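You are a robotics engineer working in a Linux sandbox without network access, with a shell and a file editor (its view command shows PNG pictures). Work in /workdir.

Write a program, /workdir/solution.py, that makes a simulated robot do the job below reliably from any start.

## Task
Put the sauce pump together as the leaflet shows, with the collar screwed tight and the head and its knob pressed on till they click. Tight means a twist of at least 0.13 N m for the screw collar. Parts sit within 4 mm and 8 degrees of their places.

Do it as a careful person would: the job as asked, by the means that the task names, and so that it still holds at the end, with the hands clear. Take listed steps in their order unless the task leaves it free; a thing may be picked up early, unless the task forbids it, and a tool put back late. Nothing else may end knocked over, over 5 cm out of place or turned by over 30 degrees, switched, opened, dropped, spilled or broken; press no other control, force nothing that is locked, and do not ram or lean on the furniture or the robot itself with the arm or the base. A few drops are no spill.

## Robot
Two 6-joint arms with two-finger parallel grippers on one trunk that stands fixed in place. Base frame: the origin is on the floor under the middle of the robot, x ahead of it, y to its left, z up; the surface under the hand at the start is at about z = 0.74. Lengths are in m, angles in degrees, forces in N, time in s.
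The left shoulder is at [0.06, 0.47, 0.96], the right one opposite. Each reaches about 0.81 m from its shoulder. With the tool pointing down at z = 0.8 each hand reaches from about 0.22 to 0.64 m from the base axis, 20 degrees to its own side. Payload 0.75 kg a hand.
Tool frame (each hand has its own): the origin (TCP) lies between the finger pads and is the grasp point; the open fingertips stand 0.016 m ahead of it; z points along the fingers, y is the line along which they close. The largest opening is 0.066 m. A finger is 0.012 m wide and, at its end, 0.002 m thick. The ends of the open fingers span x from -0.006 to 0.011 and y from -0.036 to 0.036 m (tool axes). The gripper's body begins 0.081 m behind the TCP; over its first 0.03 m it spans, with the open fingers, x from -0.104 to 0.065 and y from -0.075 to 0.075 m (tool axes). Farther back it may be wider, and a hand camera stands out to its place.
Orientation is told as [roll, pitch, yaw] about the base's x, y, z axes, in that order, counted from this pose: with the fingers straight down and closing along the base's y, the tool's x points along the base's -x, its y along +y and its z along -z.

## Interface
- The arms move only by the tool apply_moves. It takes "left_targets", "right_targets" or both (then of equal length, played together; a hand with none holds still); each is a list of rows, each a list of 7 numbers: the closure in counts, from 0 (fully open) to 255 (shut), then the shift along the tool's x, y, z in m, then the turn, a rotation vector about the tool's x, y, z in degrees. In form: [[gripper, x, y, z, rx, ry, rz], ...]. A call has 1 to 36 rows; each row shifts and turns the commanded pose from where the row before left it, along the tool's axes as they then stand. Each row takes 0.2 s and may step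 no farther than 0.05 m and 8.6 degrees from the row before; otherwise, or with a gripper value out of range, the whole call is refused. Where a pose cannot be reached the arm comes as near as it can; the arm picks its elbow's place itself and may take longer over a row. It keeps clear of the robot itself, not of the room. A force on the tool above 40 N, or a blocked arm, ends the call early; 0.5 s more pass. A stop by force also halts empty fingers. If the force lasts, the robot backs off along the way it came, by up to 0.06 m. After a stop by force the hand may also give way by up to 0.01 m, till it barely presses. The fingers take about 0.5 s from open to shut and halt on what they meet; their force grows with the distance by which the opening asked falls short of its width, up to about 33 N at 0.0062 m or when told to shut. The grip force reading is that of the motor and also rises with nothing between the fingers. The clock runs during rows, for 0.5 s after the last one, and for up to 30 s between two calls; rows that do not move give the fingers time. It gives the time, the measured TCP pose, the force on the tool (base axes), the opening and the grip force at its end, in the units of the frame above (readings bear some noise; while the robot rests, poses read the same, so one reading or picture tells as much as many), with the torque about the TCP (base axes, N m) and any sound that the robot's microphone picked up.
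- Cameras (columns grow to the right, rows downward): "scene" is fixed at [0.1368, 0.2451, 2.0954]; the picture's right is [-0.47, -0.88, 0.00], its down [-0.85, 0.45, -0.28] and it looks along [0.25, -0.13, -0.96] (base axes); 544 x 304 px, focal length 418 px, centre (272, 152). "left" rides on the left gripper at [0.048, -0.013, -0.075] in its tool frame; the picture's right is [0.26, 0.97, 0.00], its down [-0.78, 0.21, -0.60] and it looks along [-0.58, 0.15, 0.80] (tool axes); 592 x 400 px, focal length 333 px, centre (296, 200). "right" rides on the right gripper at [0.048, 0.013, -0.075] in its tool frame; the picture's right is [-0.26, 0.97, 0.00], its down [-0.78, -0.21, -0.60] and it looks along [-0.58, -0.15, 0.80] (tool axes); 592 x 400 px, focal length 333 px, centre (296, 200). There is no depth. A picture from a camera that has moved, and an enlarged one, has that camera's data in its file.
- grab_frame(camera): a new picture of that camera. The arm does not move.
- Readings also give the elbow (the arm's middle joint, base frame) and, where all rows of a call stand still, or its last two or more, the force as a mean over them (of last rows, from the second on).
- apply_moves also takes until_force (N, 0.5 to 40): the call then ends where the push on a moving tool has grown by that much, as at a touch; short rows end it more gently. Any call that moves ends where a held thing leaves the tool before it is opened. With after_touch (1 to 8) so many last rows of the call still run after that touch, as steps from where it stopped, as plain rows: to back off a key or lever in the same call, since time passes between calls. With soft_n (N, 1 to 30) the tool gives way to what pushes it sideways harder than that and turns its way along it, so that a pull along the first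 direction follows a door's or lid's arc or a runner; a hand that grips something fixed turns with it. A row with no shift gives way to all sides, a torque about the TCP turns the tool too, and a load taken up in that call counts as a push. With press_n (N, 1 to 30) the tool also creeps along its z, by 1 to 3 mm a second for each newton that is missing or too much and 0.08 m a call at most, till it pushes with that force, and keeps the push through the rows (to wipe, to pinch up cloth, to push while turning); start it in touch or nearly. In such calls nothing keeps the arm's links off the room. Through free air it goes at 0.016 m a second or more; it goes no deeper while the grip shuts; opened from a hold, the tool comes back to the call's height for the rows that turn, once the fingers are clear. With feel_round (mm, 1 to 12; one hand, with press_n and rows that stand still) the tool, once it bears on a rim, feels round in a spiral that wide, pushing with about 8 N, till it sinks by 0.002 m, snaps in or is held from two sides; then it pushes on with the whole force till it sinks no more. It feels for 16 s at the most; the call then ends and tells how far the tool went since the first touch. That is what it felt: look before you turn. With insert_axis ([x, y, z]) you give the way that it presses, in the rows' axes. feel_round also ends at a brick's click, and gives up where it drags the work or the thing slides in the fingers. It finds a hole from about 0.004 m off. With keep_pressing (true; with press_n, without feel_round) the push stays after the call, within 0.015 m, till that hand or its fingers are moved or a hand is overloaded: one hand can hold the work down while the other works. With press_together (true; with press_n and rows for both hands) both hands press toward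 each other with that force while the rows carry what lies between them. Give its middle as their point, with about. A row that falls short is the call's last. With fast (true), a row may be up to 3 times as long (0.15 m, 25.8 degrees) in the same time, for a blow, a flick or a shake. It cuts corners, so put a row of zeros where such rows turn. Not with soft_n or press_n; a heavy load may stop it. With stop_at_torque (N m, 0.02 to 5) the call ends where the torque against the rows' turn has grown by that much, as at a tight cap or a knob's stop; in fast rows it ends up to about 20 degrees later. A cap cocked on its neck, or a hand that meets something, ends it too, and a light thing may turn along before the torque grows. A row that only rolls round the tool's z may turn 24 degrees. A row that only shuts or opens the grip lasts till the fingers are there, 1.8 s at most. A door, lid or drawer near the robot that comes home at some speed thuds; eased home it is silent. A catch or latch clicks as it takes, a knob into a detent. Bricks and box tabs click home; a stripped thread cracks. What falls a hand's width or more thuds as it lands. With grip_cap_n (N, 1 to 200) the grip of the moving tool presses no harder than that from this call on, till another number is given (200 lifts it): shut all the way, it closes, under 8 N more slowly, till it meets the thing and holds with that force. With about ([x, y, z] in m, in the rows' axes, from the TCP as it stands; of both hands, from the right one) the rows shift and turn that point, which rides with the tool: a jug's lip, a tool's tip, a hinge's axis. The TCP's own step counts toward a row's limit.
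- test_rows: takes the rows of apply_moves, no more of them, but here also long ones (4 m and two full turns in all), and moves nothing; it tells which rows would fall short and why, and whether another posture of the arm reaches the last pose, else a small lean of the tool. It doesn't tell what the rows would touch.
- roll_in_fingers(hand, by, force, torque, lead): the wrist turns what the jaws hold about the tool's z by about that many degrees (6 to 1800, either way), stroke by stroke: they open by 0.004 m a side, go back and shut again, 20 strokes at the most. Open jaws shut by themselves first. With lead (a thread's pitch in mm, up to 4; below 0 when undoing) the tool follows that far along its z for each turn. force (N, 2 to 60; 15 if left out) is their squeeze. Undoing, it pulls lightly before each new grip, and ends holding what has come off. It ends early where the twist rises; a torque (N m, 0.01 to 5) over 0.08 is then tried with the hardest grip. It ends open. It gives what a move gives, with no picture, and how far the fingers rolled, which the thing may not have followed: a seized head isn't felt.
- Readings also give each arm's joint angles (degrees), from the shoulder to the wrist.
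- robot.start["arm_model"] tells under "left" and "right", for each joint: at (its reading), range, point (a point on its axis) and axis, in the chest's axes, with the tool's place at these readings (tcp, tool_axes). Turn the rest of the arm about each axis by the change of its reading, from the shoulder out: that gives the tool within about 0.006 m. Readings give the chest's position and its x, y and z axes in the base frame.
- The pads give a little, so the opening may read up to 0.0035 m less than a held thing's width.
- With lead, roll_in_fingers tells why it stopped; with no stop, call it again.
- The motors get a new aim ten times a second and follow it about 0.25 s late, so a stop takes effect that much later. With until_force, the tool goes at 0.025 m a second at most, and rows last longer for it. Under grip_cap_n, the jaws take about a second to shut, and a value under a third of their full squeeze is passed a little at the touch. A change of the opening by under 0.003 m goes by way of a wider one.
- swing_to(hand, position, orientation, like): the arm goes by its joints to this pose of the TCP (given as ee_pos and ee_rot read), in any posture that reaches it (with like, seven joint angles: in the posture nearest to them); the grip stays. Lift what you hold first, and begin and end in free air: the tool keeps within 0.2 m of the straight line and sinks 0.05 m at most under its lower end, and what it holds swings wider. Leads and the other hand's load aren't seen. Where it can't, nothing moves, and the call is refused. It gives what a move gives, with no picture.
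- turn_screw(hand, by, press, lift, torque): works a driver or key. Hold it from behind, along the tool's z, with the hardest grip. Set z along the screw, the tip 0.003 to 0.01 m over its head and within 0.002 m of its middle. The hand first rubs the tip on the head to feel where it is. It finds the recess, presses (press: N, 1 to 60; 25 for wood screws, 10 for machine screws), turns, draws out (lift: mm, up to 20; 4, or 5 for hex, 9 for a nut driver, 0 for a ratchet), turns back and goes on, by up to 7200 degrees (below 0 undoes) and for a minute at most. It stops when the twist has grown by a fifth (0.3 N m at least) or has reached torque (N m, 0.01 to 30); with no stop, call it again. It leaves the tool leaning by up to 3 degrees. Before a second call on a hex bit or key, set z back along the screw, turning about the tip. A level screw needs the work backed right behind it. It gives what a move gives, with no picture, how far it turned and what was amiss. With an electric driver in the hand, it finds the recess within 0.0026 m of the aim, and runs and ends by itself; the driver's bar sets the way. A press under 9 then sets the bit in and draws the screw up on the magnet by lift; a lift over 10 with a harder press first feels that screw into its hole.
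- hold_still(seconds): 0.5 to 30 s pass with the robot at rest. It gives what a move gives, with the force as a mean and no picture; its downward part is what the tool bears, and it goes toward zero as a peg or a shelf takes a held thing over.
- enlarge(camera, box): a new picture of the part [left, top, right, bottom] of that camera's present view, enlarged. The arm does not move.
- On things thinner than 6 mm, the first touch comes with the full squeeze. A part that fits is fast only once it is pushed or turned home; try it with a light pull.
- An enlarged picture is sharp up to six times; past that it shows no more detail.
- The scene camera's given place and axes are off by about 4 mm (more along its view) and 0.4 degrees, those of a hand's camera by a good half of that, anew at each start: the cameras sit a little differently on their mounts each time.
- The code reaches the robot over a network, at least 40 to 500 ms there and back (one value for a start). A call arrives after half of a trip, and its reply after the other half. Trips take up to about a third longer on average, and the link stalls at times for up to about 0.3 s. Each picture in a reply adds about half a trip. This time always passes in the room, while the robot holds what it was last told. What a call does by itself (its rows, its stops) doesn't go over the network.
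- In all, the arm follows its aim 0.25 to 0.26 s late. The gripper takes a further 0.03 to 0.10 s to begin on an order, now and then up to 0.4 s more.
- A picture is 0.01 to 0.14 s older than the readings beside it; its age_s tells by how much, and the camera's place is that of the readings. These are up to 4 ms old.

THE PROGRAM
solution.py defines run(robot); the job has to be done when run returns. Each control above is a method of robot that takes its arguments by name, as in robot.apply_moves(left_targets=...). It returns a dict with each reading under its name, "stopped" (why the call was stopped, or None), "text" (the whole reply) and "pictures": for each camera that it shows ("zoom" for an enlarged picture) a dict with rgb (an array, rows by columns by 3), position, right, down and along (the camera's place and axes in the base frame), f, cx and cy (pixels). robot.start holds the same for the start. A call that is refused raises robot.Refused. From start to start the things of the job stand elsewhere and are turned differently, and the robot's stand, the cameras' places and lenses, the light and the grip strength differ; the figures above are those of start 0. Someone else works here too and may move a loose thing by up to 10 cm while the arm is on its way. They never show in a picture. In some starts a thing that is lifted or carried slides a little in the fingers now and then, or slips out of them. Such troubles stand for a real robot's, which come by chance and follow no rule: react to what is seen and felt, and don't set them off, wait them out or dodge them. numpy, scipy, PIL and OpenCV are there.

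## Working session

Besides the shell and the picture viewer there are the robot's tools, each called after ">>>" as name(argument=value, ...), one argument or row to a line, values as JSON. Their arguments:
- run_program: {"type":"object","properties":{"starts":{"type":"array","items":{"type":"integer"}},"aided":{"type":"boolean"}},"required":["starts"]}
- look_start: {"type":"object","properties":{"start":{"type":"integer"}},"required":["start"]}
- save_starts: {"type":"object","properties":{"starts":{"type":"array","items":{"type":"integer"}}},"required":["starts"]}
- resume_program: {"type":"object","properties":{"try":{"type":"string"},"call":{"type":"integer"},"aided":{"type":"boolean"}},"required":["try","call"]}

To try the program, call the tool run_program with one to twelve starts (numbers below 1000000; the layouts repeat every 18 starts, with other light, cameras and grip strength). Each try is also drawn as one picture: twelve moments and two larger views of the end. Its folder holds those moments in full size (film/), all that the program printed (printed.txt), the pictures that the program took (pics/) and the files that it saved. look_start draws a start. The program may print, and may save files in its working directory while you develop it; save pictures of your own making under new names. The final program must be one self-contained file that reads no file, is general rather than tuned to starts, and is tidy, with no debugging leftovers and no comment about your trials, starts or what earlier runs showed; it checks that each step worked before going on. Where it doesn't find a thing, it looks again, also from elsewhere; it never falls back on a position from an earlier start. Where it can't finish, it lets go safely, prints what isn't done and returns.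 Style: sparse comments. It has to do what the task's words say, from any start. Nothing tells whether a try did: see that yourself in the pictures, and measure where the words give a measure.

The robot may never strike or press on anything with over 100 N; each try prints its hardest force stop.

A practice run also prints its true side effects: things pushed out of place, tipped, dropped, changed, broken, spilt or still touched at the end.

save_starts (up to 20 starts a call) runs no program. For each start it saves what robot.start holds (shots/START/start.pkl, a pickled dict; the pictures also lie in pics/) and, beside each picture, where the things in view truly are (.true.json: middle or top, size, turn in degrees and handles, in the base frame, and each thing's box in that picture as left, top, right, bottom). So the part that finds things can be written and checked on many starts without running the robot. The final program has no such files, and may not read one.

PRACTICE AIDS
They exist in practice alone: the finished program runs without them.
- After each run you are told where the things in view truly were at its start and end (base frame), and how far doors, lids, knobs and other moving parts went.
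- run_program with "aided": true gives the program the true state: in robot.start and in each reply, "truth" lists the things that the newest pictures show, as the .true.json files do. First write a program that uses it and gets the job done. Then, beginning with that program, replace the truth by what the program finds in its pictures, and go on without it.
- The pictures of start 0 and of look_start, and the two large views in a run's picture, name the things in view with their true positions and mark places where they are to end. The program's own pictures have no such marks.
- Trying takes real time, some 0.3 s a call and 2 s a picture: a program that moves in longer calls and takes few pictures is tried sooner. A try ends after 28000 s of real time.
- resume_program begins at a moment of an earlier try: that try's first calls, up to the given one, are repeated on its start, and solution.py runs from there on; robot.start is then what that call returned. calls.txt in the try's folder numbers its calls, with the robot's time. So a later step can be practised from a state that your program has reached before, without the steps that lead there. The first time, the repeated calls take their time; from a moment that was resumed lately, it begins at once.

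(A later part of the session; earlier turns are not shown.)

View /workdir/pics/m1.png

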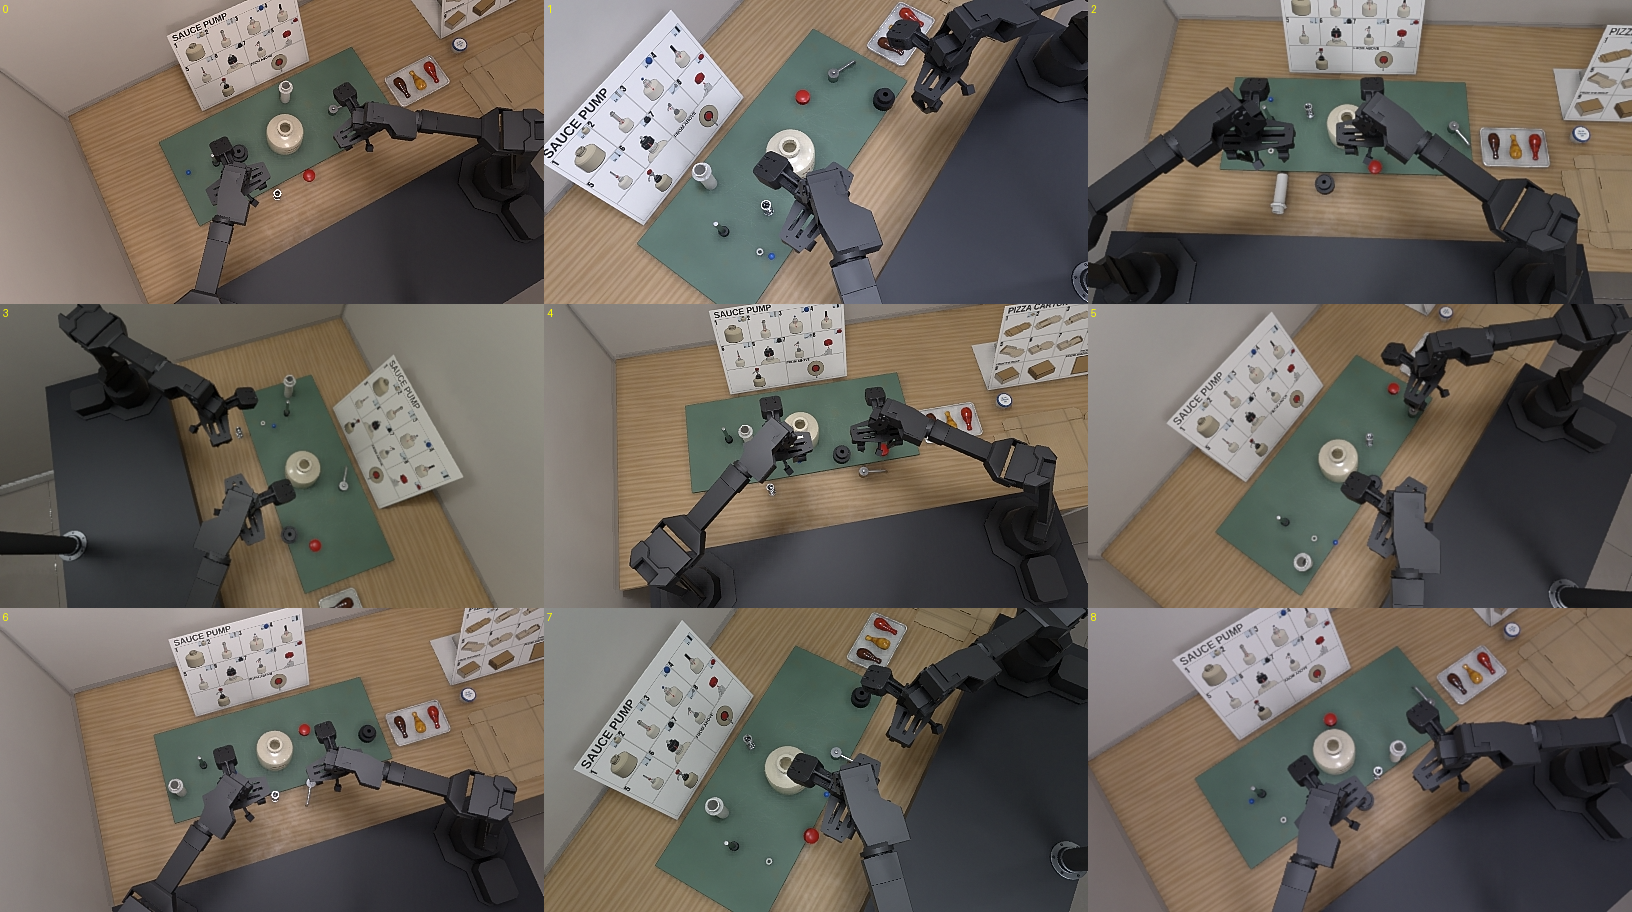

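View /workdir/pics/m2.png

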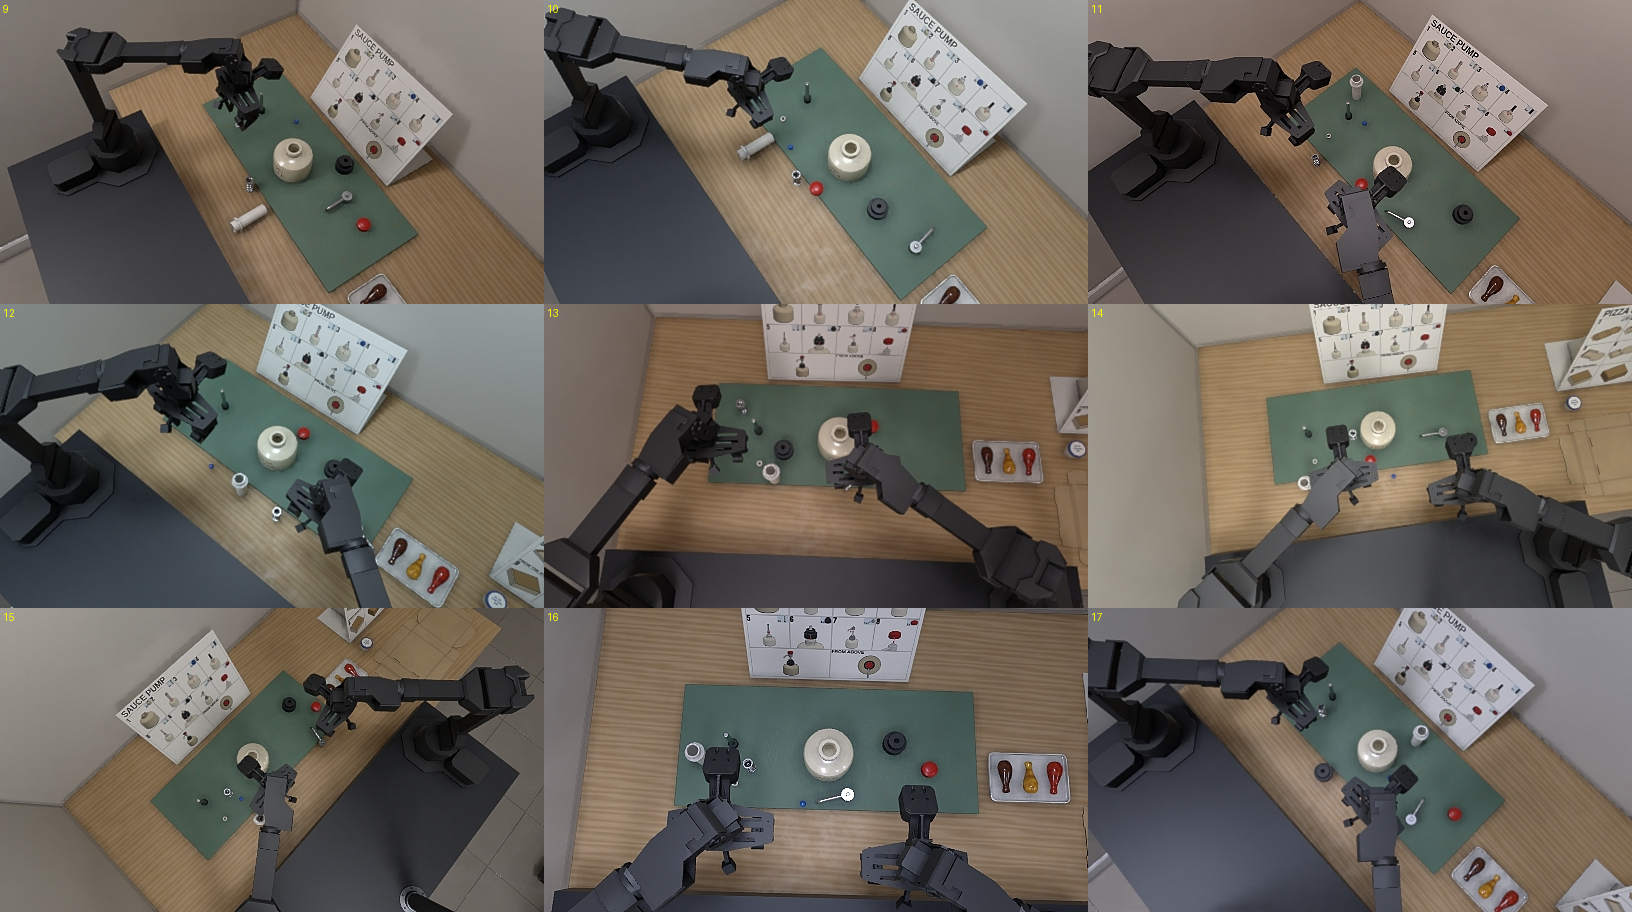

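```bash
cd /workdir; python3 -c "
import json
L=[]
for i in range(18):
    T={}
    for c in ('scene','left','right'):
        for t in json.load(open(f'shots/{i}/pics/000_{c}.true.json'))['things']: T[t['name']]=t
    L.append(T)
import pickle; pickle.dump(L,open('layouts.pkl','wb'))
for n in ['sauce crock','pump barrel','valve ball','pump spring','pump plunger','screw collar','pump head','push knob']:
    print(n)
    for i,T in enumerate(L):
        t=T.get(n)
        print('  ',i,*( (t['centre'],t['yaw'],t['tilt']) if t else ('-',)), end=' |' if i%3!=2 else '\n')
print(set(n for T in L for n in T))
"
```

```text
sauce crock
   0 [0.505, 0.01, 0.804] -90.0 0 |   1 [0.505, 0.11, 0.804] -90.0 0 |   2 [0.505, 0.01, 0.804] -90.0 0
   3 [0.555, 0.01, 0.804] -90.0 0 |   4 [0.505, 0.11, 0.804] -90.0 0 |   5 [0.505, 0.01, 0.804] -90.0 0
   6 [0.505, 0.01, 0.804] -90.0 0 |   7 [0.505, 0.11, 0.804] -90.0 0 |   8 [0.505, 0.01, 0.804] -90.0 0
   9 [0.505, 0.21, 0.804] -90.0 0 |   10 [0.555, 0.01, 0.804] -90.0 0 |   11 [0.505, 0.01, 0.804] -90.0 0
   12 [0.505, 0.11, 0.804] -90.0 0 |   13 [0.505, 0.01, 0.804] -90.0 0 |   14 [0.505, 0.01, 0.804] -90.0 0
   15 [0.505, 0.01, 0.804] -90.0 0 |   16 [0.505, 0.01, 0.804] -90.0 0 |   17 [0.505, 0.01, 0.804] -90.0 0
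pump barrel
   0 [0.628, -0.06, 0.806] 132.0 0 |   1 [0.64, 0.273, 0.806] 2.0 0 |   2 [0.305, 0.197, 0.759] -87.0 86
   3 [0.62, 0.329, 0.806] -96.0 0 |   4 [0.515, 0.283, 0.806] 50.0 0 |   5 [0.411, 0.307, 0.806] 78.0 0
   6 [0.469, 0.342, 0.806] -139.0 0 |   7 [0.61, 0.288, 0.806] -136.0 0 |   8 [0.396, -0.131, 0.806] 160.0 0
   9 [0.299, 0.125, 0.76] 97.0 86 |   10 [0.368, 0.212, 0.759] -106.0 86 |   11 [0.611, 0.293, 0.806] -165.0 0
   12 [0.343, 0.118, 0.796] -9.0 0 |   13 [0.392, 0.192, 0.806] 83.0 0 |   14 [0.358, 0.269, 0.796] -92.0 0
   15 [0.337, 0.149, 0.796] -31.0 0 |   16 [0.493, 0.32, 0.806] -122.0 0 |   17 [0.626, -0.047, 0.806] 0.0 0
valve ball
   0 [0.549, 0.345, 0.758] -34.0 0 |   1 [0.406, 0.333, 0.758] 142.0 0 |   2 [0.609, 0.26, 0.758] 96.0 0
   3 [0.521, 0.215, 0.758] -108.0 0 |   4 [0.42, 0.13, 0.758] 9.0 0 |   5 [0.376, 0.215, 0.758] 99.0 0
   6 [0.48, 0.156, 0.758] 95.0 0 |   7 [0.385, 0.113, 0.758] 63.0 0 |   8 [0.534, 0.286, 0.758] 123.0 0
   9 [0.611, 0.348, 0.758] -156.0 0 |   10 [0.448, 0.148, 0.758] 0.0 0 |   11 [0.557, 0.193, 0.758] -50.0 0
   12 [0.347, 0.246, 0.748] -23.0 0 |   13 [0.474, 0.284, 0.758] -37.0 0 |   14 [0.345, -0.025, 0.748] -176.0 0
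   15 [0.443, 0.146, 0.758] 30.0 0 |   16 [0.388, 0.069, 0.758] -24.0 0 |   17 [0.482, -0.074, 0.758] 25.0 0
pump spring
   0 [0.343, 0.125, 0.77] -33.0 0 |   1 [0.478, 0.248, 0.78] 99.0 0 |   2 [0.56, 0.13, 0.78] -56.0 0
   3 [0.387, 0.225, 0.77] 2.0 0 |   4 [0.335, 0.234, 0.77] -115.0 0 |   5 [0.466, -0.105, 0.78] 87.0 0
   6 [0.361, 0.052, 0.77] -143.0 0 |   7 [0.643, 0.087, 0.78] -74.0 0 |   8 [0.383, -0.055, 0.78] -33.0 0
   9 [0.353, 0.215, 0.77] -63.0 0 |   10 [0.403, 0.055, 0.77] 48.0 0 |   11 [0.346, 0.195, 0.77] -95.0 0
   12 [0.345, -0.011, 0.77] -125.0 0 |   13 [0.602, 0.302, 0.78] 38.0 0 |   14 [0.504, 0.095, 0.78] 172.0 0
   15 [0.49, 0.162, 0.78] -105.0 0 |   16 [0.476, 0.202, 0.78] -16.0 0 |   17 [0.473, 0.229, 0.78] -115.0 0
pump plunger
   0 [0.535, 0.25, 0.8] -90.0 0 |   1 [0.535, 0.35, 0.8] -90.0 0 |   2 [0.535, 0.25, 0.8] -90.0 0
   3 [0.585, 0.25, 0.8] -90.0 0 |   4 [0.535, 0.35, 0.8] -90.0 0 |   5 [0.535, 0.25, 0.8] -90.0 0
   6 [0.535, 0.25, 0.8] -90.0 0 |   7 [0.535, 0.35, 0.8] -90.0 0 |   8 [0.535, 0.25, 0.8] -90.0 0
   9 [0.535, 0.45, 0.8] -90.0 0 |   10 [0.585, 0.25, 0.8] -90.0 0 |   11 [0.535, 0.25, 0.8] -90.0 0
   12 [0.535, 0.35, 0.8] -90.0 0 |   13 [0.535, 0.25, 0.8] -90.0 0 |   14 [0.535, 0.25, 0.8] -90.0 0
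   15 [0.535, 0.25, 0.8] -90.0 0 |   16 [0.535, 0.25, 0.8] -90.0 0 |   17 [0.535, 0.25, 0.8] -90.0 0
screw collar
   0 [0.525, 0.169, 0.771] -20.0 0 |   1 [0.398, -0.173, 0.771] -141.0 0 |   2 [0.336, 0.071, 0.761] -162.0 0
   3 [0.439, -0.182, 0.771] -86.0 0 |   4 [0.415, -0.011, 0.771] 47.0 0 |   5 [0.378, 0.007, 0.771] 119.0 0
   6 [0.479, -0.313, 0.771] 22.0 0 |   7 [0.43, -0.194, 0.771] -177.0 0 |   8 [0.344, 0.021, 0.761] -169.0 0
   9 [0.644, 0.123, 0.771] -150.0 0 |   10 [0.531, -0.15, 0.771] 104.0 0 |   11 [0.567, -0.241, 0.771] -22.0 0
   12 [0.564, -0.062, 0.771] -96.0 0 |   13 [0.477, 0.17, 0.771] 40.0 0 |   14 [0.428, -0.302, 0.771] -146.0 0
   15 [0.565, -0.262, 0.771] 83.0 0 |   16 [0.546, -0.158, 0.771] -14.0 0 |   17 [0.343, 0.081, 0.761] 29.0 0
pump head
   0 [0.507, -0.213, 0.768] -5.0 0 |   1 [0.541, -0.19, 0.768] -19.0 0 |   2 [0.497, -0.333, 0.768] -53.0 0
   3 [0.693, -0.06, 0.768] 148.0 0 |   4 [0.341, -0.103, 0.758] -7.0 0 |   5 [0.411, -0.307, 0.768] 15.0 0
   6 [0.343, -0.059, 0.761] -116.0 13 |   7 [0.382, -0.002, 0.768] -89.0 0 |   8 [0.499, -0.317, 0.768] 93.0 0
   9 [0.547, 0.027, 0.768] -88.0 0 |   10 [0.574, -0.287, 0.768] 97.0 0 |   11 [0.414, -0.115, 0.768] -161.0 0
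   12 [0.442, -0.246, 0.768] -16.0 0 |   13 [0.389, -0.045, 0.768] -141.0 0 |   14 [0.471, -0.184, 0.768] -179.0 0
   15 [0.391, -0.24, 0.761] 76.0 4 |   16 [0.403, -0.008, 0.768] -165.0 0 |   17 [0.468, -0.2, 0.768] 103.0 0
push knob
   0 [0.353, 0.001, 0.75] 101.0 0 |   1 [0.586, -0.058, 0.76] -31.0 0 |   2 [0.391, -0.075, 0.76] -163.0 0
   3 [0.51, -0.242, 0.76] -90.0 0 |   4 [0.409, -0.149, 0.76] 142.0 0 |   5 [0.505, -0.319, 0.76] -109.0 0
   6 [0.556, -0.113, 0.76] 78.0 0 |   7 [0.368, 0.231, 0.758] -135.0 28 |   8 [0.606, -0.042, 0.76] 75.0 0
   9 [0.572, -0.066, 0.76] 158.0 0 |   10 [0.432, 0.0, 0.76] -69.0 0 |   11 [0.402, 0.039, 0.76] 18.0 0
   12 [0.611, 0.084, 0.76] 149.0 0 |   13 [0.562, -0.093, 0.76] 143.0 0 |   14 [0.409, 0.048, 0.76] 178.0 0
   15 [0.479, -0.333, 0.76] -124.0 0 |   16 [0.482, -0.246, 0.76] 86.0 0 |   17 [0.546, -0.288, 0.76] -104.0 0
{'dip tub', 'pump plunger', 'leaflet', 'push knob', 'screw collar', 'yellow drumette', 'pump barrel', 'pump head', 'valve ball', 'pump spring', 'sauce crock', 'brown drumette', 'oblong dish', 'red drumette', 'green prep board'}
```

```bash
cd /workdir; python3 -c "import numpy, scipy, cv2, PIL, sys; print(sys.version, numpy.__version__, scipy.__version__, cv2.__version__, PIL.__version__)"; pip list 2>/dev/null | head -40
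cat > solution.py <<'EOF'
import numpy as np, time, pickle
from scipy.spatial.transform import Rotation as Rot
R0=np.diag([-1.,1,-1])
def run(robot):
    log=[]
    def call(name,**k):
        t=time.time()
        try:
            r=getattr(robot,name)(**k)
        except robot.Refused as e:
            print(name,'REFUSED',e); return None
        print('---',name,k,'real %.1f'%(time.time()-t), list(r.get('pictures',{})))
        print(r['text'])
        return r
    r=call('apply_moves',left_targets=[[0,0,0,0,0,0,0]])
    print([k for k in r])
    print({k:v for k,v in r['pictures'][list(r['pictures'])[0]].items() if k!='rgb'})
    call('apply_moves',left_targets=[[0,0,0,0.02,0,0,0]]*3)
    call('apply_moves',left_targets=[[0,0,0,0,0,0,0]])
    call('apply_moves',left_targets=[[0,0,0,0,0,0,0]],right_targets=[[255,0,0,0,0,0,0]])
    call('swing_to',hand='left',position=[0.45,0.1,1.0],orientation=[0,0,0])
    call('hold_still',seconds=0.5)
    call('swing_to',hand='left',position=[0.452,0.1,1.0],orientation=[0,0,0])
    call('test_rows',left_targets=[[0,-0.5,0,0,0,0,0]])
    call('grab_frame',camera='left')
    call('enlarge',camera='left',box=[200,100,300,200])
    call('roll_in_fingers',hand='left',by=90)
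EOF
```

```text
3.13.15 (main, Aug  5 2026, 12:25:43) [GCC 15.3.0] 2.3.5 1.16.1 4.12.0 12.3.0
```

>>> run_program(
  starts=[0],
)

```text
start 0: the program crashed; ended at 1 s after 1 calls; force stops 0; side effects: none; picture: runs/003_start0/film.png
truly, at the start (base frame, m): pump barrel middle [0.628, -0.06, 0.806], turned 132.0 degrees; valve ball middle [0.549, 0.345, 0.758], turned -34.0 degrees; pump spring middle [0.343, 0.125, 0.77], turned -33.0 degrees; pump plunger middle [0.535, 0.25, 0.8], turned -90.0 degrees; screw collar middle [0.525, 0.169, 0.771], turned -20.0 degrees; pump head middle [0.507, -0.213, 0.768], turned -5.0 degrees; push knob middle [0.353, 0.001, 0.75], turned 101.0 degrees; sauce crock middle [0.505, 0.01, 0.804], turned -90.0 degrees; green prep board middle [0.535, 0.01, 0.749], turned -90.0 degrees; brown drumette middle [0.47, -0.438, 0.758], turned -176.0 degrees
truly, at the end (base frame, m): pump barrel middle [0.628, -0.06, 0.806], turned 132.0 degrees; valve ball middle [0.549, 0.345, 0.758], turned -34.0 degrees; pump spring middle [0.343, 0.125, 0.77], turned -33.0 degrees; pump plunger middle [0.535, 0.25, 0.8], turned -90.0 degrees; screw collar middle [0.525, 0.169, 0.771], turned -20.0 degrees; pump head middle [0.507, -0.213, 0.768], turned -5.0 degrees; push knob middle [0.353, 0.001, 0.75], turned 101.0 degrees; sauce crock middle [0.505, 0.01, 0.804], turned -90.0 degrees; green prep board middle [0.535, 0.01, 0.749], turned -90.0 degrees; brown drumette middle [0.47, -0.438, 0.758], turned -176.0 degrees
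--- apply_moves {'left_targets': [[0, 0, 0, 0, 0, 0, 0]]} real 0.7 []
time: 0.9
left_ee_pos: [0.3509, 0.2278, 1.0446]
left_ee_rot: [0.4, 0.4, -0.1]
left_wrist_force: [1.0, 0.4, 0.2]
left_mean force: [-0.71, 1.08, -0.37]
left_moment: [-0.08, -0.07, -0.03]
left_finger_gap: 0.0661
left_gripper_force: 0.0
left_joint angles: [39.8, 4.1, 0.0, 88.0, 0.0, 88.6, 39.6]
left_elbow: [0.1213, 0.416, 1.2554]
right_ee_pos: [0.3349, -0.1153, 1.0269]
right_ee_rot: [-0.4, 0.3, 0.0]
right_wrist_force: [2.8, 2.1, 1.2]
right_mean force: [2.18, 2.57, 2.12]
right_moment: [-0.12, 0.11, 0.0]
right_finger_gap: 0.066
right_gripper_force: 0.1
right_joint angles: [52.2, 18.3, 0.0, 71.6, 0.0, 90.6, 52.2]
right_elbow: [0.1544, -0.3518, 1.2269]
left joints allow a turn about the tool's z of: [210.0, -130.0]
chest position: [0.0002, -0.0001, 0.9599]
chest axes: [[1.0, 0.0, 0.0], [0.0, 1.0, 0.0], [0.0, 0.0, 1.0]]
['stopped', 'text', 'time', 'left_ee_pos', 'left_ee_rot', 'left_wrist_force', 'left_mean force', 'left_moment', 'left_finger_gap', 'left_gripper_force', 'left_joint angles', 'left_elbow', 'right_ee_pos', 'right_ee_rot', 'right_wrist_force', 'right_mean force', 'right_moment', 'right_finger_gap', 'right_gripper_force', 'right_joint angles', 'right_elbow', "left joints allow a turn about the tool's z of", 'chest position', 'chest axes', 'pictures']
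Traceback (most recent call last):
  File "solution.py", line 17, in run
    print({k:v for k,v in r['pictures'][list(r['pictures'])[0]].items() if k!='rgb'})
                                        ~~~~~~~~~~~~~~~~~~~^^^
IndexError: list index out of range
```

```bash
cd /workdir; d=$(ls -d runs/* | tail -1); cat $d/printed.txt | grep -v -e '^right_[wmje]' -e chest -e elbow| cut -c1-600; cat $d/calls.txt
```

```text
--- apply_moves {'left_targets': [[0, 0, 0, 0, 0, 0, 0]]} real 0.7 []
time: 0.9
left_ee_pos: [0.3509, 0.2278, 1.0446]
left_ee_rot: [0.4, 0.4, -0.1]
left_wrist_force: [1.0, 0.4, 0.2]
left_mean force: [-0.71, 1.08, -0.37]
left_moment: [-0.08, -0.07, -0.03]
left_finger_gap: 0.0661
left_gripper_force: 0.0
left_joint angles: [39.8, 4.1, 0.0, 88.0, 0.0, 88.6, 39.6]
right_finger_gap: 0.066
right_gripper_force: 0.1
left joints allow a turn about the tool's z of: [210.0, -130.0]
Traceback (most recent call last):
  File "solution.py", line 17, in run
    print({k:v for k,v in r['pictures'][list(r['pictures'])[0]].items() if k!='rgb'})
                                        ~~~~~~~~~~~~~~~~~~~^^^
IndexError: list index out of range
1 0.9 s apply_moves
```

```bash
cd /workdir; cat > solution.py <<'EOF'
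import numpy as np, time, pickle
from scipy.spatial.transform import Rotation as Rot
R0=np.diag([-1.,1,-1])
def run(robot):
    def call(name,**k):
        t=time.time()
        try:
            r=getattr(robot,name)(**k)
        except robot.Refused as e:
            print(name,'REFUSED',e); return None
        print('---',name,str(k)[:150],'real %.1f'%(time.time()-t), list(r.get('pictures',{})))
        if 'left_ee_pos' in r and name in('apply_moves','swing_to','hold_still'):
            print('   ',r['time'],r['left_ee_pos'],r['left_ee_rot'],r['left_wrist_force'],r['left_joint angles'],r['stopped'])
        else: print(r['text'], [k for k in r])
        return r
    call('apply_moves',left_targets=[[0,0,0,0.02,0,0,0]]*3)
    call('apply_moves',left_targets=[[0,0,0,0,0,0,0]])
    call('apply_moves',left_targets=[[0,0,0,0,0,0,0]])
    call('swing_to',hand='left',position=[0.45,0.1,1.0],orientation=[0,0,0])
    call('hold_still',seconds=0.5)
    call('hold_still',seconds=2)
    for i in range(8): call('apply_moves',left_targets=[[0,0.001,0,0,0,0,0]])
    for i in range(12): call('apply_moves',left_targets=[[0,-0.001,0,0,0,0,0]])
    for i in range(8): call('apply_moves',left_targets=[[0,0,0.001,0,0,0,0]])
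    for i in range(12): call('apply_moves',left_targets=[[0,0,-0.001,0,0,0,0]])
    for i in range(8): call('apply_moves',left_targets=[[0,0,0,0.002,0,0,0]])
    for i in range(12): call('apply_moves',left_targets=[[0,0,0,-0.002,0,0,0]])
    call('swing_to',hand='left',position=[0.452,0.1,1.0],orientation=[0,0,0])
    call('test_rows',left_targets=[[0,-0.5,0,0,0,0,0]])
    call('test_rows',left_targets=[[0,-0.05,0,0,0,0,0]])
    call('grab_frame',camera='left')
    call('enlarge',camera='left',box=[200,100,300,200])
    call('roll_in_fingers',hand='left',by=90)
EOF
```

```text
(no output)
```

>>> run_program(
  starts=[0],
  aided=true,
)

```text
start 0: the program ran to its end; ended at 70 s after 72 calls; force stops 0; side effects: none; picture: runs/004_start0/film.png
truly, at the start (base frame, m): pump barrel middle [0.628, -0.06, 0.806], turned 132.0 degrees; valve ball middle [0.549, 0.345, 0.758], turned -34.0 degrees; pump spring middle [0.343, 0.125, 0.77], turned -33.0 degrees; pump plunger middle [0.535, 0.25, 0.8], turned -90.0 degrees; screw collar middle [0.525, 0.169, 0.771], turned -20.0 degrees; pump head middle [0.507, -0.213, 0.768], turned -5.0 degrees; push knob middle [0.353, 0.001, 0.75], turned 101.0 degrees; sauce crock middle [0.505, 0.01, 0.804], turned -90.0 degrees; green prep board middle [0.535, 0.01, 0.749], turned -90.0 degrees; brown drumette middle [0.47, -0.438, 0.758], turned -176.0 degrees
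truly, at the end (base frame, m): pump barrel middle [0.628, -0.06, 0.806], turned 132.0 degrees; valve ball middle [0.549, 0.345, 0.758], turned -34.0 degrees; pump spring middle [0.343, 0.125, 0.77], turned -33.0 degrees; pump plunger middle [0.535, 0.25, 0.8], turned -90.0 degrees; screw collar middle [0.525, 0.169, 0.771], turned -20.0 degrees; pump head middle [0.507, -0.213, 0.768], turned -5.0 degrees; push knob middle [0.353, 0.001, 0.75], turned 101.0 degrees; sauce crock middle [0.505, 0.01, 0.804], turned -90.0 degrees; green prep board middle [0.535, 0.01, 0.749], turned -90.0 degrees; leaflet middle [0.818, -0.001, 0.873], turned -91.0 degrees; brown drumette middle [0.47, -0.438, 0.758], turned -176.0 degrees
on': [0.452, 0.1, 1.0], 'orientation': [0, 0, 0]} real 1.1 []
    64.5 [0.4516, 0.0987, 0.9736] [2.0, 2.2, 0.0] [8.7, -9.7, 2.2] [43.5, 44.5, 0.0, 37.7, 0.0, 100.8, 43.4] None
--- test_rows {'left_targets': [[0, -0.5, 0, 0, 0, 0, 0]]} real 0.4 []
left hand would fall short: row 1 (row 1: the arm is stretched; short by 0.476 m and 0.0 degrees; no clear posture reaches the last pose from here) ['stopped', 'text', 'left hand would fall short', 'truth', 'pictures']
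--- test_rows {'left_targets': [[0, -0.05, 0, 0, 0, 0, 0]]} real 0.4 []
left hand would fall short: row 1 (row 1: the arm is stretched; short by 0.026 m and 0.0 degrees; no clear posture reaches the last pose from here; it does with the tool turned by [-30.0, 0.0, 0.0] degrees about the base axes) ['stopped', 'text', 'left hand would fall short', 'truth', 'pictures']
--- grab_frame {'camera': 'left'} real 1.3 ['left']
taken ['stopped', 'text', 'taken', 'truth', 'pictures']
--- enlarge {'camera': 'left', 'box': [200, 100, 300, 200]} real 0.9 ['zoom']
4.00 times; it has an f, cx and cy of its own ['stopped', 'text', '4.00 times; it has an f, cx and cy of its own', 'truth', 'pictures']
--- roll_in_fingers {'hand': 'left', 'by': 90} real 4.3 []
time: 70.4
left_ee_pos: [0.4518, 0.0993, 0.9766]
left_ee_rot: [1.8, 2.1, 0.0]
left_wrist_force: [-0.8, 1.3, -1.8]
left_mean force: [-0.89, 0.83, -2.22]
left_moment: [-0.08, -0.12, 0.03]
left_finger_gap: 0.0
left_gripper_force: 20.0
left_joint angles: [43.4, 44.3, 0.0, 37.5, 0.1, 101.0, 43.4]
left_elbow: [0.2431, 0.2972, 1.1335]
right_ee_pos: [0.3344, -0.1156, 1.0289]
right_ee_rot: [-0.5, 0.4, 0.0]
right_wrist_force: [-0.8, -0.6, 0.6]
right_mean force: [-0.31, -0.41, -0.19]
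right_moment: [0.01, -0.01, -0.07]
right_finger_gap: 0.066
right_gripper_force: 0.0
right_joint angles: [52.3, 18.2, 0.0, 71.3, 0.0, 91.1, 52.2]
right_elbow: [0.1544, -0.3524, 1.2235]
chest position: [0.0002, -0.0001, 0.9599]
chest axes: [[1.0, 0.0, 0.0], [0.0, 1.0, 0.0], [0.0, 0.0, 1.0]]
fingers rolled: 0.0
strokes: 0
stopped: the jaws are shut, and hold nothing ['stopped', 'text', 'time', 'left_ee_pos', 'left_ee_rot', 'left_wrist_force', 'left_mean force', 'left_moment', 'left_finger_gap', 'left_gripper_force', 'left_joint angles', 'left_elbow', 'right_ee_pos', 'right_ee_rot', 'right_wrist_force', 'right_mean force', 'right_moment', 'right_finger_gap', 'right_gripper_force', 'right_joint angles', 'right_elbow', 'chest position', 'chest axes', 'fingers rolled', 'strokes', 'truth', 'pictures']
```

```bash
cd /workdir; d=$(ls -d runs/* | tail -1); cat $d/printed.txt | grep -v -e '^right_[wmje]' -e chest -e elbow -e '--- apply'| cut -c1-400; grep -e '--- apply' $d/printed.txt | head -5
```

```text
    1.2 [0.3515, 0.2276, 0.9912] [0.0, 0.0, -0.1] [0.8, -0.2, 1.4] [39.8, 5.0, 0.0, 97.1, 0.0, 77.9, 39.6] None
    2.2 [0.3511, 0.2277, 0.99] [0.0, 0.0, -0.1] [0.2, -0.3, 2.3] [39.8, 5.0, 0.0, 97.2, 0.0, 77.8, 39.6] None
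    3.1 [0.351, 0.2278, 0.9898] [0.1, 0.0, -0.1] [0.8, 0.8, 2.0] [39.8, 5.1, 0.0, 97.3, 0.0, 77.8, 39.6] None
--- swing_to {'hand': 'left', 'position': [0.45, 0.1, 1.0], 'orientation': [0, 0, 0]} real 1.9 []
    5.1 [0.4493, 0.1015, 0.9922] [0.6, 0.5, 0.0] [-7.6, 6.0, -3.3] [43.4, 41.1, 0.0, 40.3, 0.0, 99.4, 43.4] None
--- hold_still {'seconds': 0.5} real 1.3 []
    6.3 [0.4498, 0.101, 0.9925] [0.6, 0.5, 0.0] [-6.6, 6.2, -2.4] [43.5, 41.4, 0.0, 39.6, 0.0, 99.8, 43.4] None
--- hold_still {'seconds': 2} real 1.9 []
    9.0 [0.4499, 0.1008, 0.9926] [0.6, 0.5, 0.0] [-4.8, 5.1, -2.0] [43.5, 41.5, 0.0, 39.5, 0.0, 99.8, 43.4] None
    9.9 [0.4497, 0.1007, 0.9925] [0.6, 0.5, 0.0] [1.1, -1.6, 1.4] [43.5, 41.5, 0.0, 39.5, 0.0, 99.8, 43.4] None
    10.8 [0.4486, 0.1009, 0.9893] [0.9, 0.8, 0.0] [3.5, -2.5, 1.6] [43.5, 41.5, 0.0, 40.2, 0.0, 99.6, 43.5] None
    11.7 [0.4484, 0.1009, 0.9891] [0.9, 0.8, 0.0] [3.5, -3.3, 1.6] [43.6, 41.5, 0.0, 40.2, 0.0, 99.6, 43.5] None
    12.6 [0.4466, 0.1008, 0.9842] [1.2, 1.2, 0.0] [5.3, -4.1, 3.0] [43.7, 41.5, 0.0, 41.2, 0.0, 99.1, 43.6] None
    13.5 [0.4465, 0.1008, 0.984] [1.3, 1.2, 0.0] [4.2, -4.3, 2.1] [43.7, 41.4, 0.0, 41.2, 0.0, 99.1, 43.6] None
    14.3 [0.4454, 0.1013, 0.981] [1.5, 1.5, 0.0] [5.1, -5.3, 2.1] [43.8, 41.4, 0.0, 41.9, 0.0, 98.9, 43.7] None
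    15.3 [0.4446, 0.1011, 0.9788] [1.7, 1.7, 0.0] [7.7, -6.7, 2.1] [43.8, 41.4, 0.0, 42.3, 0.0, 98.7, 43.8] None
    16.1 [0.4438, 0.1011, 0.9777] [1.8, 1.8, 0.0] [7.1, -6.4, 2.2] [43.9, 41.4, 0.0, 42.6, 0.0, 98.6, 43.8] None
    17.1 [0.4437, 0.101, 0.9777] [1.8, 1.8, 0.0] [7.4, -5.3, 2.7] [43.9, 41.3, 0.0, 42.7, 0.0, 98.5, 43.8] None
    17.9 [0.4437, 0.101, 0.9779] [1.8, 1.8, 0.0] [-0.9, 0.3, -2.0] [43.9, 41.3, 0.0, 42.7, 0.0, 98.5, 43.9] None
    18.8 [0.4444, 0.1003, 0.98] [1.5, 1.5, 0.0] [-3.6, 3.1, -2.4] [43.9, 41.3, 0.0, 42.2, 0.0, 98.6, 43.9] None
    19.7 [0.4449, 0.0996, 0.9823] [1.3, 1.3, 0.0] [-4.2, 3.6, -2.6] [43.9, 41.3, 0.0, 41.8, 0.0, 98.7, 43.9] None
    20.6 [0.4457, 0.0997, 0.9848] [1.1, 1.1, 0.0] [-5.2, 4.3, -2.5] [43.8, 41.3, 0.0, 41.3, 0.0, 99.0, 43.8] None
    21.5 [0.4466, 0.0995, 0.9883] [0.9, 0.9, 0.0] [-5.5, 5.0, -2.2] [43.8, 41.3, 0.0, 40.6, 0.0, 99.4, 43.8] None
    22.4 [0.447, 0.0998, 0.9904] [0.8, 0.8, 0.0] [-6.0, 5.8, -3.5] [43.7, 41.4, 0.0, 40.1, 0.0, 99.6, 43.7] None
    23.3 [0.4478, 0.0998, 0.9918] [0.7, 0.6, 0.0] [-7.2, 5.5, -3.1] [43.7, 41.4, 0.0, 39.8, 0.0, 99.7, 43.6] None
    24.3 [0.4493, 0.0996, 0.9919] [0.6, 0.6, 0.0] [-5.4, 6.1, -4.0] [43.6, 41.8, 0.0, 39.0, 0.0, 100.1, 43.6] None
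    25.2 [0.4504, 0.1001, 0.9925] [0.6, 0.6, 0.0] [-6.2, 6.5, -2.7] [43.4, 42.0, 0.0, 38.6, 0.0, 100.3, 43.4] None
    26.1 [0.4513, 0.0999, 0.9928] [0.6, 0.6, 0.0] [-7.4, 6.4, -3.3] [43.4, 42.3, 0.0, 38.0, 0.0, 100.6, 43.4] None
    27.0 [0.4522, 0.0996, 0.9922] [0.6, 0.6, 0.0] [-5.7, 6.9, -3.1] [43.4, 42.6, 0.0, 37.5, 0.0, 100.8, 43.4] None
    27.9 [0.4528, 0.1003, 0.9921] [0.6, 0.6, 0.0] [-1.8, 0.4, -0.4] [43.3, 42.7, 0.0, 37.4, 0.0, 100.8, 43.3] None
    28.8 [0.4529, 0.1012, 0.9902] [0.8, 0.8, 0.0] [2.0, -3.0, 2.3] [43.2, 42.7, 0.0, 37.7, 0.0, 100.8, 43.2] None
    29.7 [0.4535, 0.1021, 0.9902] [0.8, 0.9, 0.0] [2.2, -2.9, 1.7] [43.1, 42.7, 0.0, 37.8, 0.0, 100.8, 43.1] None
    30.6 [0.4534, 0.1029, 0.9868] [1.1, 1.1, 0.0] [3.8, -4.2, 2.0] [43.0, 42.7, 0.0, 38.4, 0.0, 100.4, 43.0] None
    31.5 [0.4534, 0.1038, 0.9834] [1.3, 1.4, 0.0] [5.3, -4.9, 1.8] [42.9, 42.7, 0.0, 39.2, 0.0, 100.1, 42.9] None
    32.4 [0.4533, 0.1051, 0.9811] [1.5, 1.6, 0.0] [6.0, -5.9, 1.8] [42.9, 42.6, 0.0, 39.7, 0.0, 99.9, 42.8] None
    33.3 [0.454, 0.106, 0.9808] [1.5, 1.6, 0.0] [5.4, -5.7, 2.1] [42.7, 42.6, 0.0, 39.7, 0.0, 99.9, 42.7] None
    34.2 [0.4537, 0.1063, 0.9788] [1.7, 1.8, 0.0] [6.9, -6.4, 2.0] [42.7, 42.6, 0.0, 40.2, 0.0, 99.7, 42.7] None
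    35.1 [0.4537, 0.1064, 0.9788] [1.7, 1.8, 0.0] [6.0, -6.3, 1.8] [42.7, 42.6, 0.0, 40.2, 0.0, 99.7, 42.7] None
    36.0 [0.4537, 0.1064, 0.9789] [1.6, 1.8, 0.0] [0.7, -1.3, -0.3] [42.7, 42.6, 0.0, 40.2, 0.0, 99.7, 42.7] None
    36.9 [0.4545, 0.1056, 0.9814] [1.4, 1.5, 0.0] [-3.7, 4.3, -3.6] [42.7, 42.6, 0.0, 39.7, 0.0, 99.8, 42.7] None
    37.8 [0.4546, 0.1054, 0.9826] [1.3, 1.4, 0.0] [-4.3, 3.5, -3.1] [42.8, 42.6, 0.0, 39.5, 0.0, 99.9, 42.7] None
    38.9 [0.4546, 0.1044, 0.9852] [1.1, 1.2, 0.0] [-4.7, 4.6, -2.8] [42.8, 42.6, 0.0, 39.0, 0.0, 100.1, 42.8] None
    39.8 [0.4546, 0.1037, 0.9879] [0.9, 1.0, 0.0] [-5.4, 4.8, -3.4] [42.9, 42.6, 0.0, 38.4, 0.0, 100.4, 42.8] None
    40.7 [0.4544, 0.1025, 0.9901] [0.7, 0.8, 0.0] [-5.8, 6.2, -3.2] [42.9, 42.6, 0.0, 37.9, 0.0, 100.5, 42.9] None
    41.6 [0.4545, 0.1019, 0.9917] [0.6, 0.6, 0.0] [-6.7, 6.7, -2.4] [43.0, 42.6, 0.0, 37.6, 0.0, 100.7, 43.0] None
    42.5 [0.4544, 0.1008, 0.9923] [0.6, 0.6, 0.0] [-6.7, 7.2, -3.1] [43.1, 42.9, 0.0, 36.9, 0.0, 101.0, 43.1] None
    43.4 [0.4543, 0.1, 0.9929] [0.6, 0.6, 0.0] [-6.5, 7.1, -3.2] [43.2, 43.2, 0.0, 36.4, 0.0, 101.3, 43.1] None
    44.3 [0.4542, 0.0989, 0.9918] [0.6, 0.6, 0.0] [-6.7, 6.7, -2.8] [43.2, 43.4, 0.0, 36.1, 0.0, 101.4, 43.2] None
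    45.2 [0.4538, 0.0984, 0.9916] [0.6, 0.7, 0.0] [-6.6, 6.5, -2.5] [43.3, 43.6, 0.0, 35.7, 0.0, 101.6, 43.3] None
    46.0 [0.4537, 0.098, 0.992] [0.6, 0.6, 0.0] [-0.5, 0.6, 0.1] [43.4, 43.7, 0.0, 35.5, 0.0, 101.7, 43.3] None
    46.9 [0.4543, 0.0975, 0.9901] [0.6, 0.6, 0.0] [2.9, -1.6, 2.8] [43.4, 43.7, 0.0, 35.9, 0.0, 101.2, 43.3] None
    47.8 [0.4548, 0.0969, 0.9879] [0.5, 0.5, 0.0] [1.9, -1.3, 2.6] [43.4, 43.7, 0.0, 36.3, 0.0, 100.8, 43.3] None
    48.8 [0.4543, 0.0972, 0.9828] [0.8, 0.8, 0.0] [2.6, -1.8, 1.9] [43.4, 43.7, 0.0, 37.4, 0.0, 100.1, 43.3] None
    49.7 [0.4545, 0.097, 0.9813] [0.8, 0.8, 0.0] [3.4, -3.1, 1.2] [43.4, 43.7, 0.0, 37.6, 0.0, 99.9, 43.3] None
    50.7 [0.4546, 0.0969, 0.978] [0.8, 0.9, 0.0] [3.2, -1.9, 2.8] [43.4, 43.7, 0.0, 38.3, 0.0, 99.3, 43.3] None
    51.7 [0.454, 0.0971, 0.9727] [1.1, 1.2, 0.0] [4.1, -3.1, 2.2] [43.4, 43.7, 0.0, 39.4, 0.0, 98.6, 43.3] None
    52.8 [0.454, 0.097, 0.9706] [1.1, 1.2, 0.0] [4.0, -4.1, 1.3] [43.4, 43.7, 0.0, 39.8, 0.0, 98.2, 43.4] None
    53.6 [0.4536, 0.0973, 0.9698] [1.2, 1.2, 0.0] [-2.7, 2.5, -1.3] [43.4, 43.7, 0.0, 39.9, 0.0, 98.1, 43.4] None
    54.5 [0.4537, 0.0974, 0.9724] [1.1, 1.2, 0.0] [-4.9, 4.0, -3.4] [43.4, 43.7, 0.0, 39.4, 0.0, 98.6, 43.4] None
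    55.4 [0.4537, 0.0971, 0.9752] [1.1, 1.1, 0.0] [-4.2, 5.6, -3.0] [43.4, 43.7, 0.0, 38.8, 0.0, 99.1, 43.4] None
    56.3 [0.4536, 0.097, 0.978] [1.0, 1.1, 0.0] [-6.0, 5.3, -2.5] [43.4, 43.7, 0.0, 38.3, 0.0, 99.5, 43.4] None
    57.2 [0.4535, 0.0974, 0.9811] [0.9, 1.0, 0.0] [-4.7, 5.2, -2.5] [43.4, 43.7, 0.0, 37.6, 0.0, 100.1, 43.4] None
    58.1 [0.4536, 0.0971, 0.9849] [0.8, 0.8, 0.0] [-6.3, 6.6, -2.2] [43.4, 43.7, 0.0, 36.9, 0.0, 100.6, 43.4] None
    59.0 [0.4538, 0.097, 0.9904] [0.6, 0.6, 0.0] [-6.8, 5.8, -3.4] [43.4, 43.8, 0.0, 35.7, 0.0, 101.4, 43.4] None
    59.8 [0.4539, 0.0969, 0.9919] [0.6, 0.6, 0.0] [-7.6, 6.0, -2.5] [43.5, 44.0, 0.0, 35.0, 0.0, 101.9, 43.4] None
    60.7 [0.4541, 0.0964, 0.9936] [0.6, 0.6, 0.0] [-7.5, 7.5, -3.4] [43.5, 44.3, 0.0, 34.1, 0.0, 102.5, 43.4] None
    61.6 [0.454, 0.0964, 0.996] [0.6, 0.6, 0.0] [-6.6, 6.8, -2.8] [43.5, 44.6, 0.0, 33.2, 0.0, 103.1, 43.4] None
    62.6 [0.454, 0.0966, 0.9972] [0.6, 0.7, 0.0] [-5.3, 4.5, -2.1] [43.5, 44.7, 0.0, 32.6, 0.0, 103.6, 43.4] None
    63.5 [0.4542, 0.0963, 0.9999] [0.6, 0.6, 0.0] [-6.6, 6.9, -3.4] [43.5, 45.0, 0.0, 31.6, 0.0, 104.3, 43.4] None
--- swing_to {'hand': 'left', 'position': [0.452, 0.1, 1.0], 'orientation': [0, 0, 0]} real 1.1 []
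    64.5 [0.4516, 0.0987, 0.9736] [2.0, 2.2, 0.0] [8.7, -9.7, 2.2] [43.5, 44.5, 0.0, 37.7, 0.0, 100.8, 43.4] None
--- test_rows {'left_targets': [[0, -0.5, 0, 0, 0, 0, 0]]} real 0.4 []
left hand would fall short: row 1 (row 1: the arm is stretched; short by 0.476 m and 0.0 degrees; no clear posture reaches the last pose from here) ['stopped', 'text', 'left hand would fall short', 'truth', 'pictures']
--- test_rows {'left_targets': [[0, -0.05, 0, 0, 0, 0, 0]]} real 0.4 []
left hand would fall short: row 1 (row 1: the arm is stretched; short by 0.026 m and 0.0 degrees; no clear posture reaches the last pose from here; it does with the tool turned by [-30.0, 0.0, 0.0] degrees about the base axes) ['stopped', 'text', 'left hand would fall short', 'truth', 'pictures']
--- grab_frame {'camera': 'left'} real 1.3 ['left']
taken ['stopped', 'text', 'taken', 'truth', 'pictures']
--- enlarge {'camera': 'left', 'box': [200, 100, 300, 200]} real 0.9 ['zoom']
4.00 times; it has an f, cx and cy of its own ['stopped', 'text', '4.00 times; it has an f, cx and cy of its own', 'truth', 'pictures']
--- roll_in_fingers {'hand': 'left', 'by': 90} real 4.3 []
time: 70.4
left_ee_pos: [0.4518, 0.0993, 0.9766]
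left_ee_rot: [1.8, 2.1, 0.0]
left_wrist_force: [-0.8, 1.3, -1.8]
left_mean force: [-0.89, 0.83, -2.22]
left_moment: [-0.08, -0.12, 0.03]
left_finger_gap: 0.0
left_gripper_force: 20.0
left_joint angles: [43.4, 44.3, 0.0, 37.5, 0.1, 101.0, 43.4]
right_finger_gap: 0.066
right_gripper_force: 0.0
fingers rolled: 0.0
strokes: 0
--- apply_moves {'left_targets': [[0, 0, 0, 0.02, 0, 0, 0], [0, 0, 0, 0.02, 0, 0, 0], [0, 0, 0, 0.02, 0, 0, 0]]} real 1.3 []
--- apply_moves {'left_targets': [[0, 0, 0, 0, 0, 0, 0]]} real 0.8 []
--- apply_moves {'left_targets': [[0, 0, 0, 0, 0, 0, 0]]} real 0.8 []
--- apply_moves {'left_targets': [[0, 0.001, 0, 0, 0, 0, 0]]} real 0.9 []
--- apply_moves {'left_targets': [[0, 0.001, 0, 0, 0, 0, 0]]} real 1.0 []
```

```bash
cd /workdir; cat > kin.py <<'EOF'
import numpy as np
from scipy.spatial.transform import Rotation as Rot
R0=np.diag([-1.,1,-1])
SIDE={'left':1.,'right':-1.}
UP,FORE,HAND,BEND=np.hypot(.3,.06),.3,.2,np.arctan2(.06,.3)
def rx(a): c,s=np.cos(a),np.sin(a); return np.array([[1,0,0],[0,c,-s],[0,s,c]])
def ry(a): c,s=np.cos(a),np.sin(a); return np.array([[c,0,s],[0,1,0],[-s,0,c]])
def rz(a): c,s=np.cos(a),np.sin(a); return np.array([[c,-s,0],[s,c,0],[0,0,1]])
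def from_rpy(r): return Rot.from_euler('xyz',r,degrees=True).as_matrix()@R0
def to_rpy(R): return Rot.from_matrix(R@R0).as_euler('xyz',degrees=True)
TOOL=np.array([[0,0,1.],[0,1,0],[-1,0,0]])
def fk(h,q,frames=False):
    s=SIDE[h]; a=np.radians(q)
    p0=np.array([.06,.47*s,.96])
    A=rz(-s*a[0]); B=A@ry(a[1]); p1=p0+B@[.06,0,.3]
    C=B@ry(a[2]-np.pi/2); p2=p1+C@[FORE,0,0]
    D=C@rx(-s*a[3]); E=D@ry(a[4]); F=E@rx(-s*a[5])
    p=p2+F@[HAND,0,0]
    if frames: return p,F@TOOL,[p0,p0,p1,p2,p2,p2],[-s*A[:,2],A[:,1],A[:,1],-s*C[:,0],D[:,1],-s*E[:,0]]
    return p,F@TOOL
def ik(h,p,R):
    s=SIDE[h]; w=np.asarray(p)-HAND*R[:,2]-[.06,.47*s,.96]
    az=np.arctan2(w[1],w[0]); r=np.hypot(w[0],w[1]); d=np.hypot(r,w[2])
    c=(d*d-UP*UP-FORE*FORE)/(2*UP*FORE)
    if c>1: return None
    e=np.arccos(c)
    u=np.arctan2(r,w[2])-np.arctan2(FORE*np.sin(e),UP+FORE*np.cos(e))
    q1=u-BEND; q2=e+BEND
    M=(rz(az)@ry(q1+q2-np.pi/2)).T@R@TOOL.T
    q4=np.arccos(np.clip(M[0,0],-1,1)); q3=np.arctan2(M[1,0],-M[2,0]); q5=np.arctan2(M[0,1],M[0,2])
    return np.degrees([-s*az,q1,q2,-s*q3,q4,-s*q5])
def joints(r,h): q=r[h+'_joint angles']; return np.array(q[:2]+q[3:])
def tilted(az,tilt,roll=0):
    return rz(np.radians(az))@ry(-np.radians(tilt))@R0@rz(np.radians(roll))
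EOF
python3 -c "
from kin import *
import pickle
for i in (0,3,9):
    s=pickle.load(open(f'shots/{i}/start.pkl','rb'))
    for h in SIDE:
        a=s['arm_model'][h]['at']; q=np.array(a[:2]+a[3:])
        p,R=fk(h,q)
        print(h,q,np.round(p-s[h+'_ee_pos'],4),np.round(to_rpy(R),2),s[h+'_ee_rot'], np.round(ik(h,s[h+'_ee_pos'],from_rpy(s[h+'_ee_rot'])),2))
        print(np.round(np.array(fk(h,q,True)[3])-np.delete(np.array(s['arm_model'][h]['axis']),2,0),2).max())
"
```

```text
left [3.976e+01 4.100e+00 8.797e+01 7.000e-02 8.858e+01 3.965e+01] [ 0.0004 -0.0001 -0.0004] [ 0.36  0.55 -0.11] [0.4, 0.5, -0.1] [3.982e+01 4.030e+00 8.799e+01 1.000e-02 8.862e+01 3.971e+01]
0.0
right [52.22 18.25 71.52  0.1  90.83 52.17] [ 0.0002  0.0004 -0.0005] [-0.41  0.45  0.05] [-0.4, 0.4, 0.0] [5.222e+01 1.813e+01 7.160e+01 7.000e-02 9.082e+01 5.222e+01]
-0.0
left [5.172e+01 1.611e+01 7.055e+01 4.000e-02 9.411e+01 5.169e+01] [ 0.     -0.0004 -0.0004] [ 0.58  0.51 -0.03] [0.6, 0.5, 0.0] [5.170e+01 1.605e+01 7.055e+01 2.000e-02 9.418e+01 5.170e+01]
0.0
right [ 5.240e+01  1.946e+01  6.602e+01 -1.000e-02  9.529e+01  5.229e+01] [ 0.0001  0.0004 -0.0003] [-0.62  0.46  0.11] [-0.6, 0.4, 0.1] [ 5.239e+01  1.934e+01  6.615e+01 -5.000e-02  9.523e+01  5.229e+01]
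-0.0
left [3.955e+01 3.500e+00 7.983e+01 9.000e-02 9.732e+01 3.947e+01] [ 0.0001 -0.0004 -0.0003] [ 0.34  0.56 -0.09] [0.3, 0.5, 0.0] [3.951e+01 3.380e+00 7.992e+01 9.000e-02 9.727e+01 3.952e+01]
0.0
right [-2.896e+01  2.290e+00  8.696e+01 -6.000e-02  9.276e+01 -2.900e+01] [ 0.0004 -0.0003 -0.0002] [0.92 1.79 0.05] [0.9, 1.7, 0.0] [-2.896e+01  2.140e+00  8.710e+01 -4.000e-02  9.268e+01 -2.895e+01]
0.0
```

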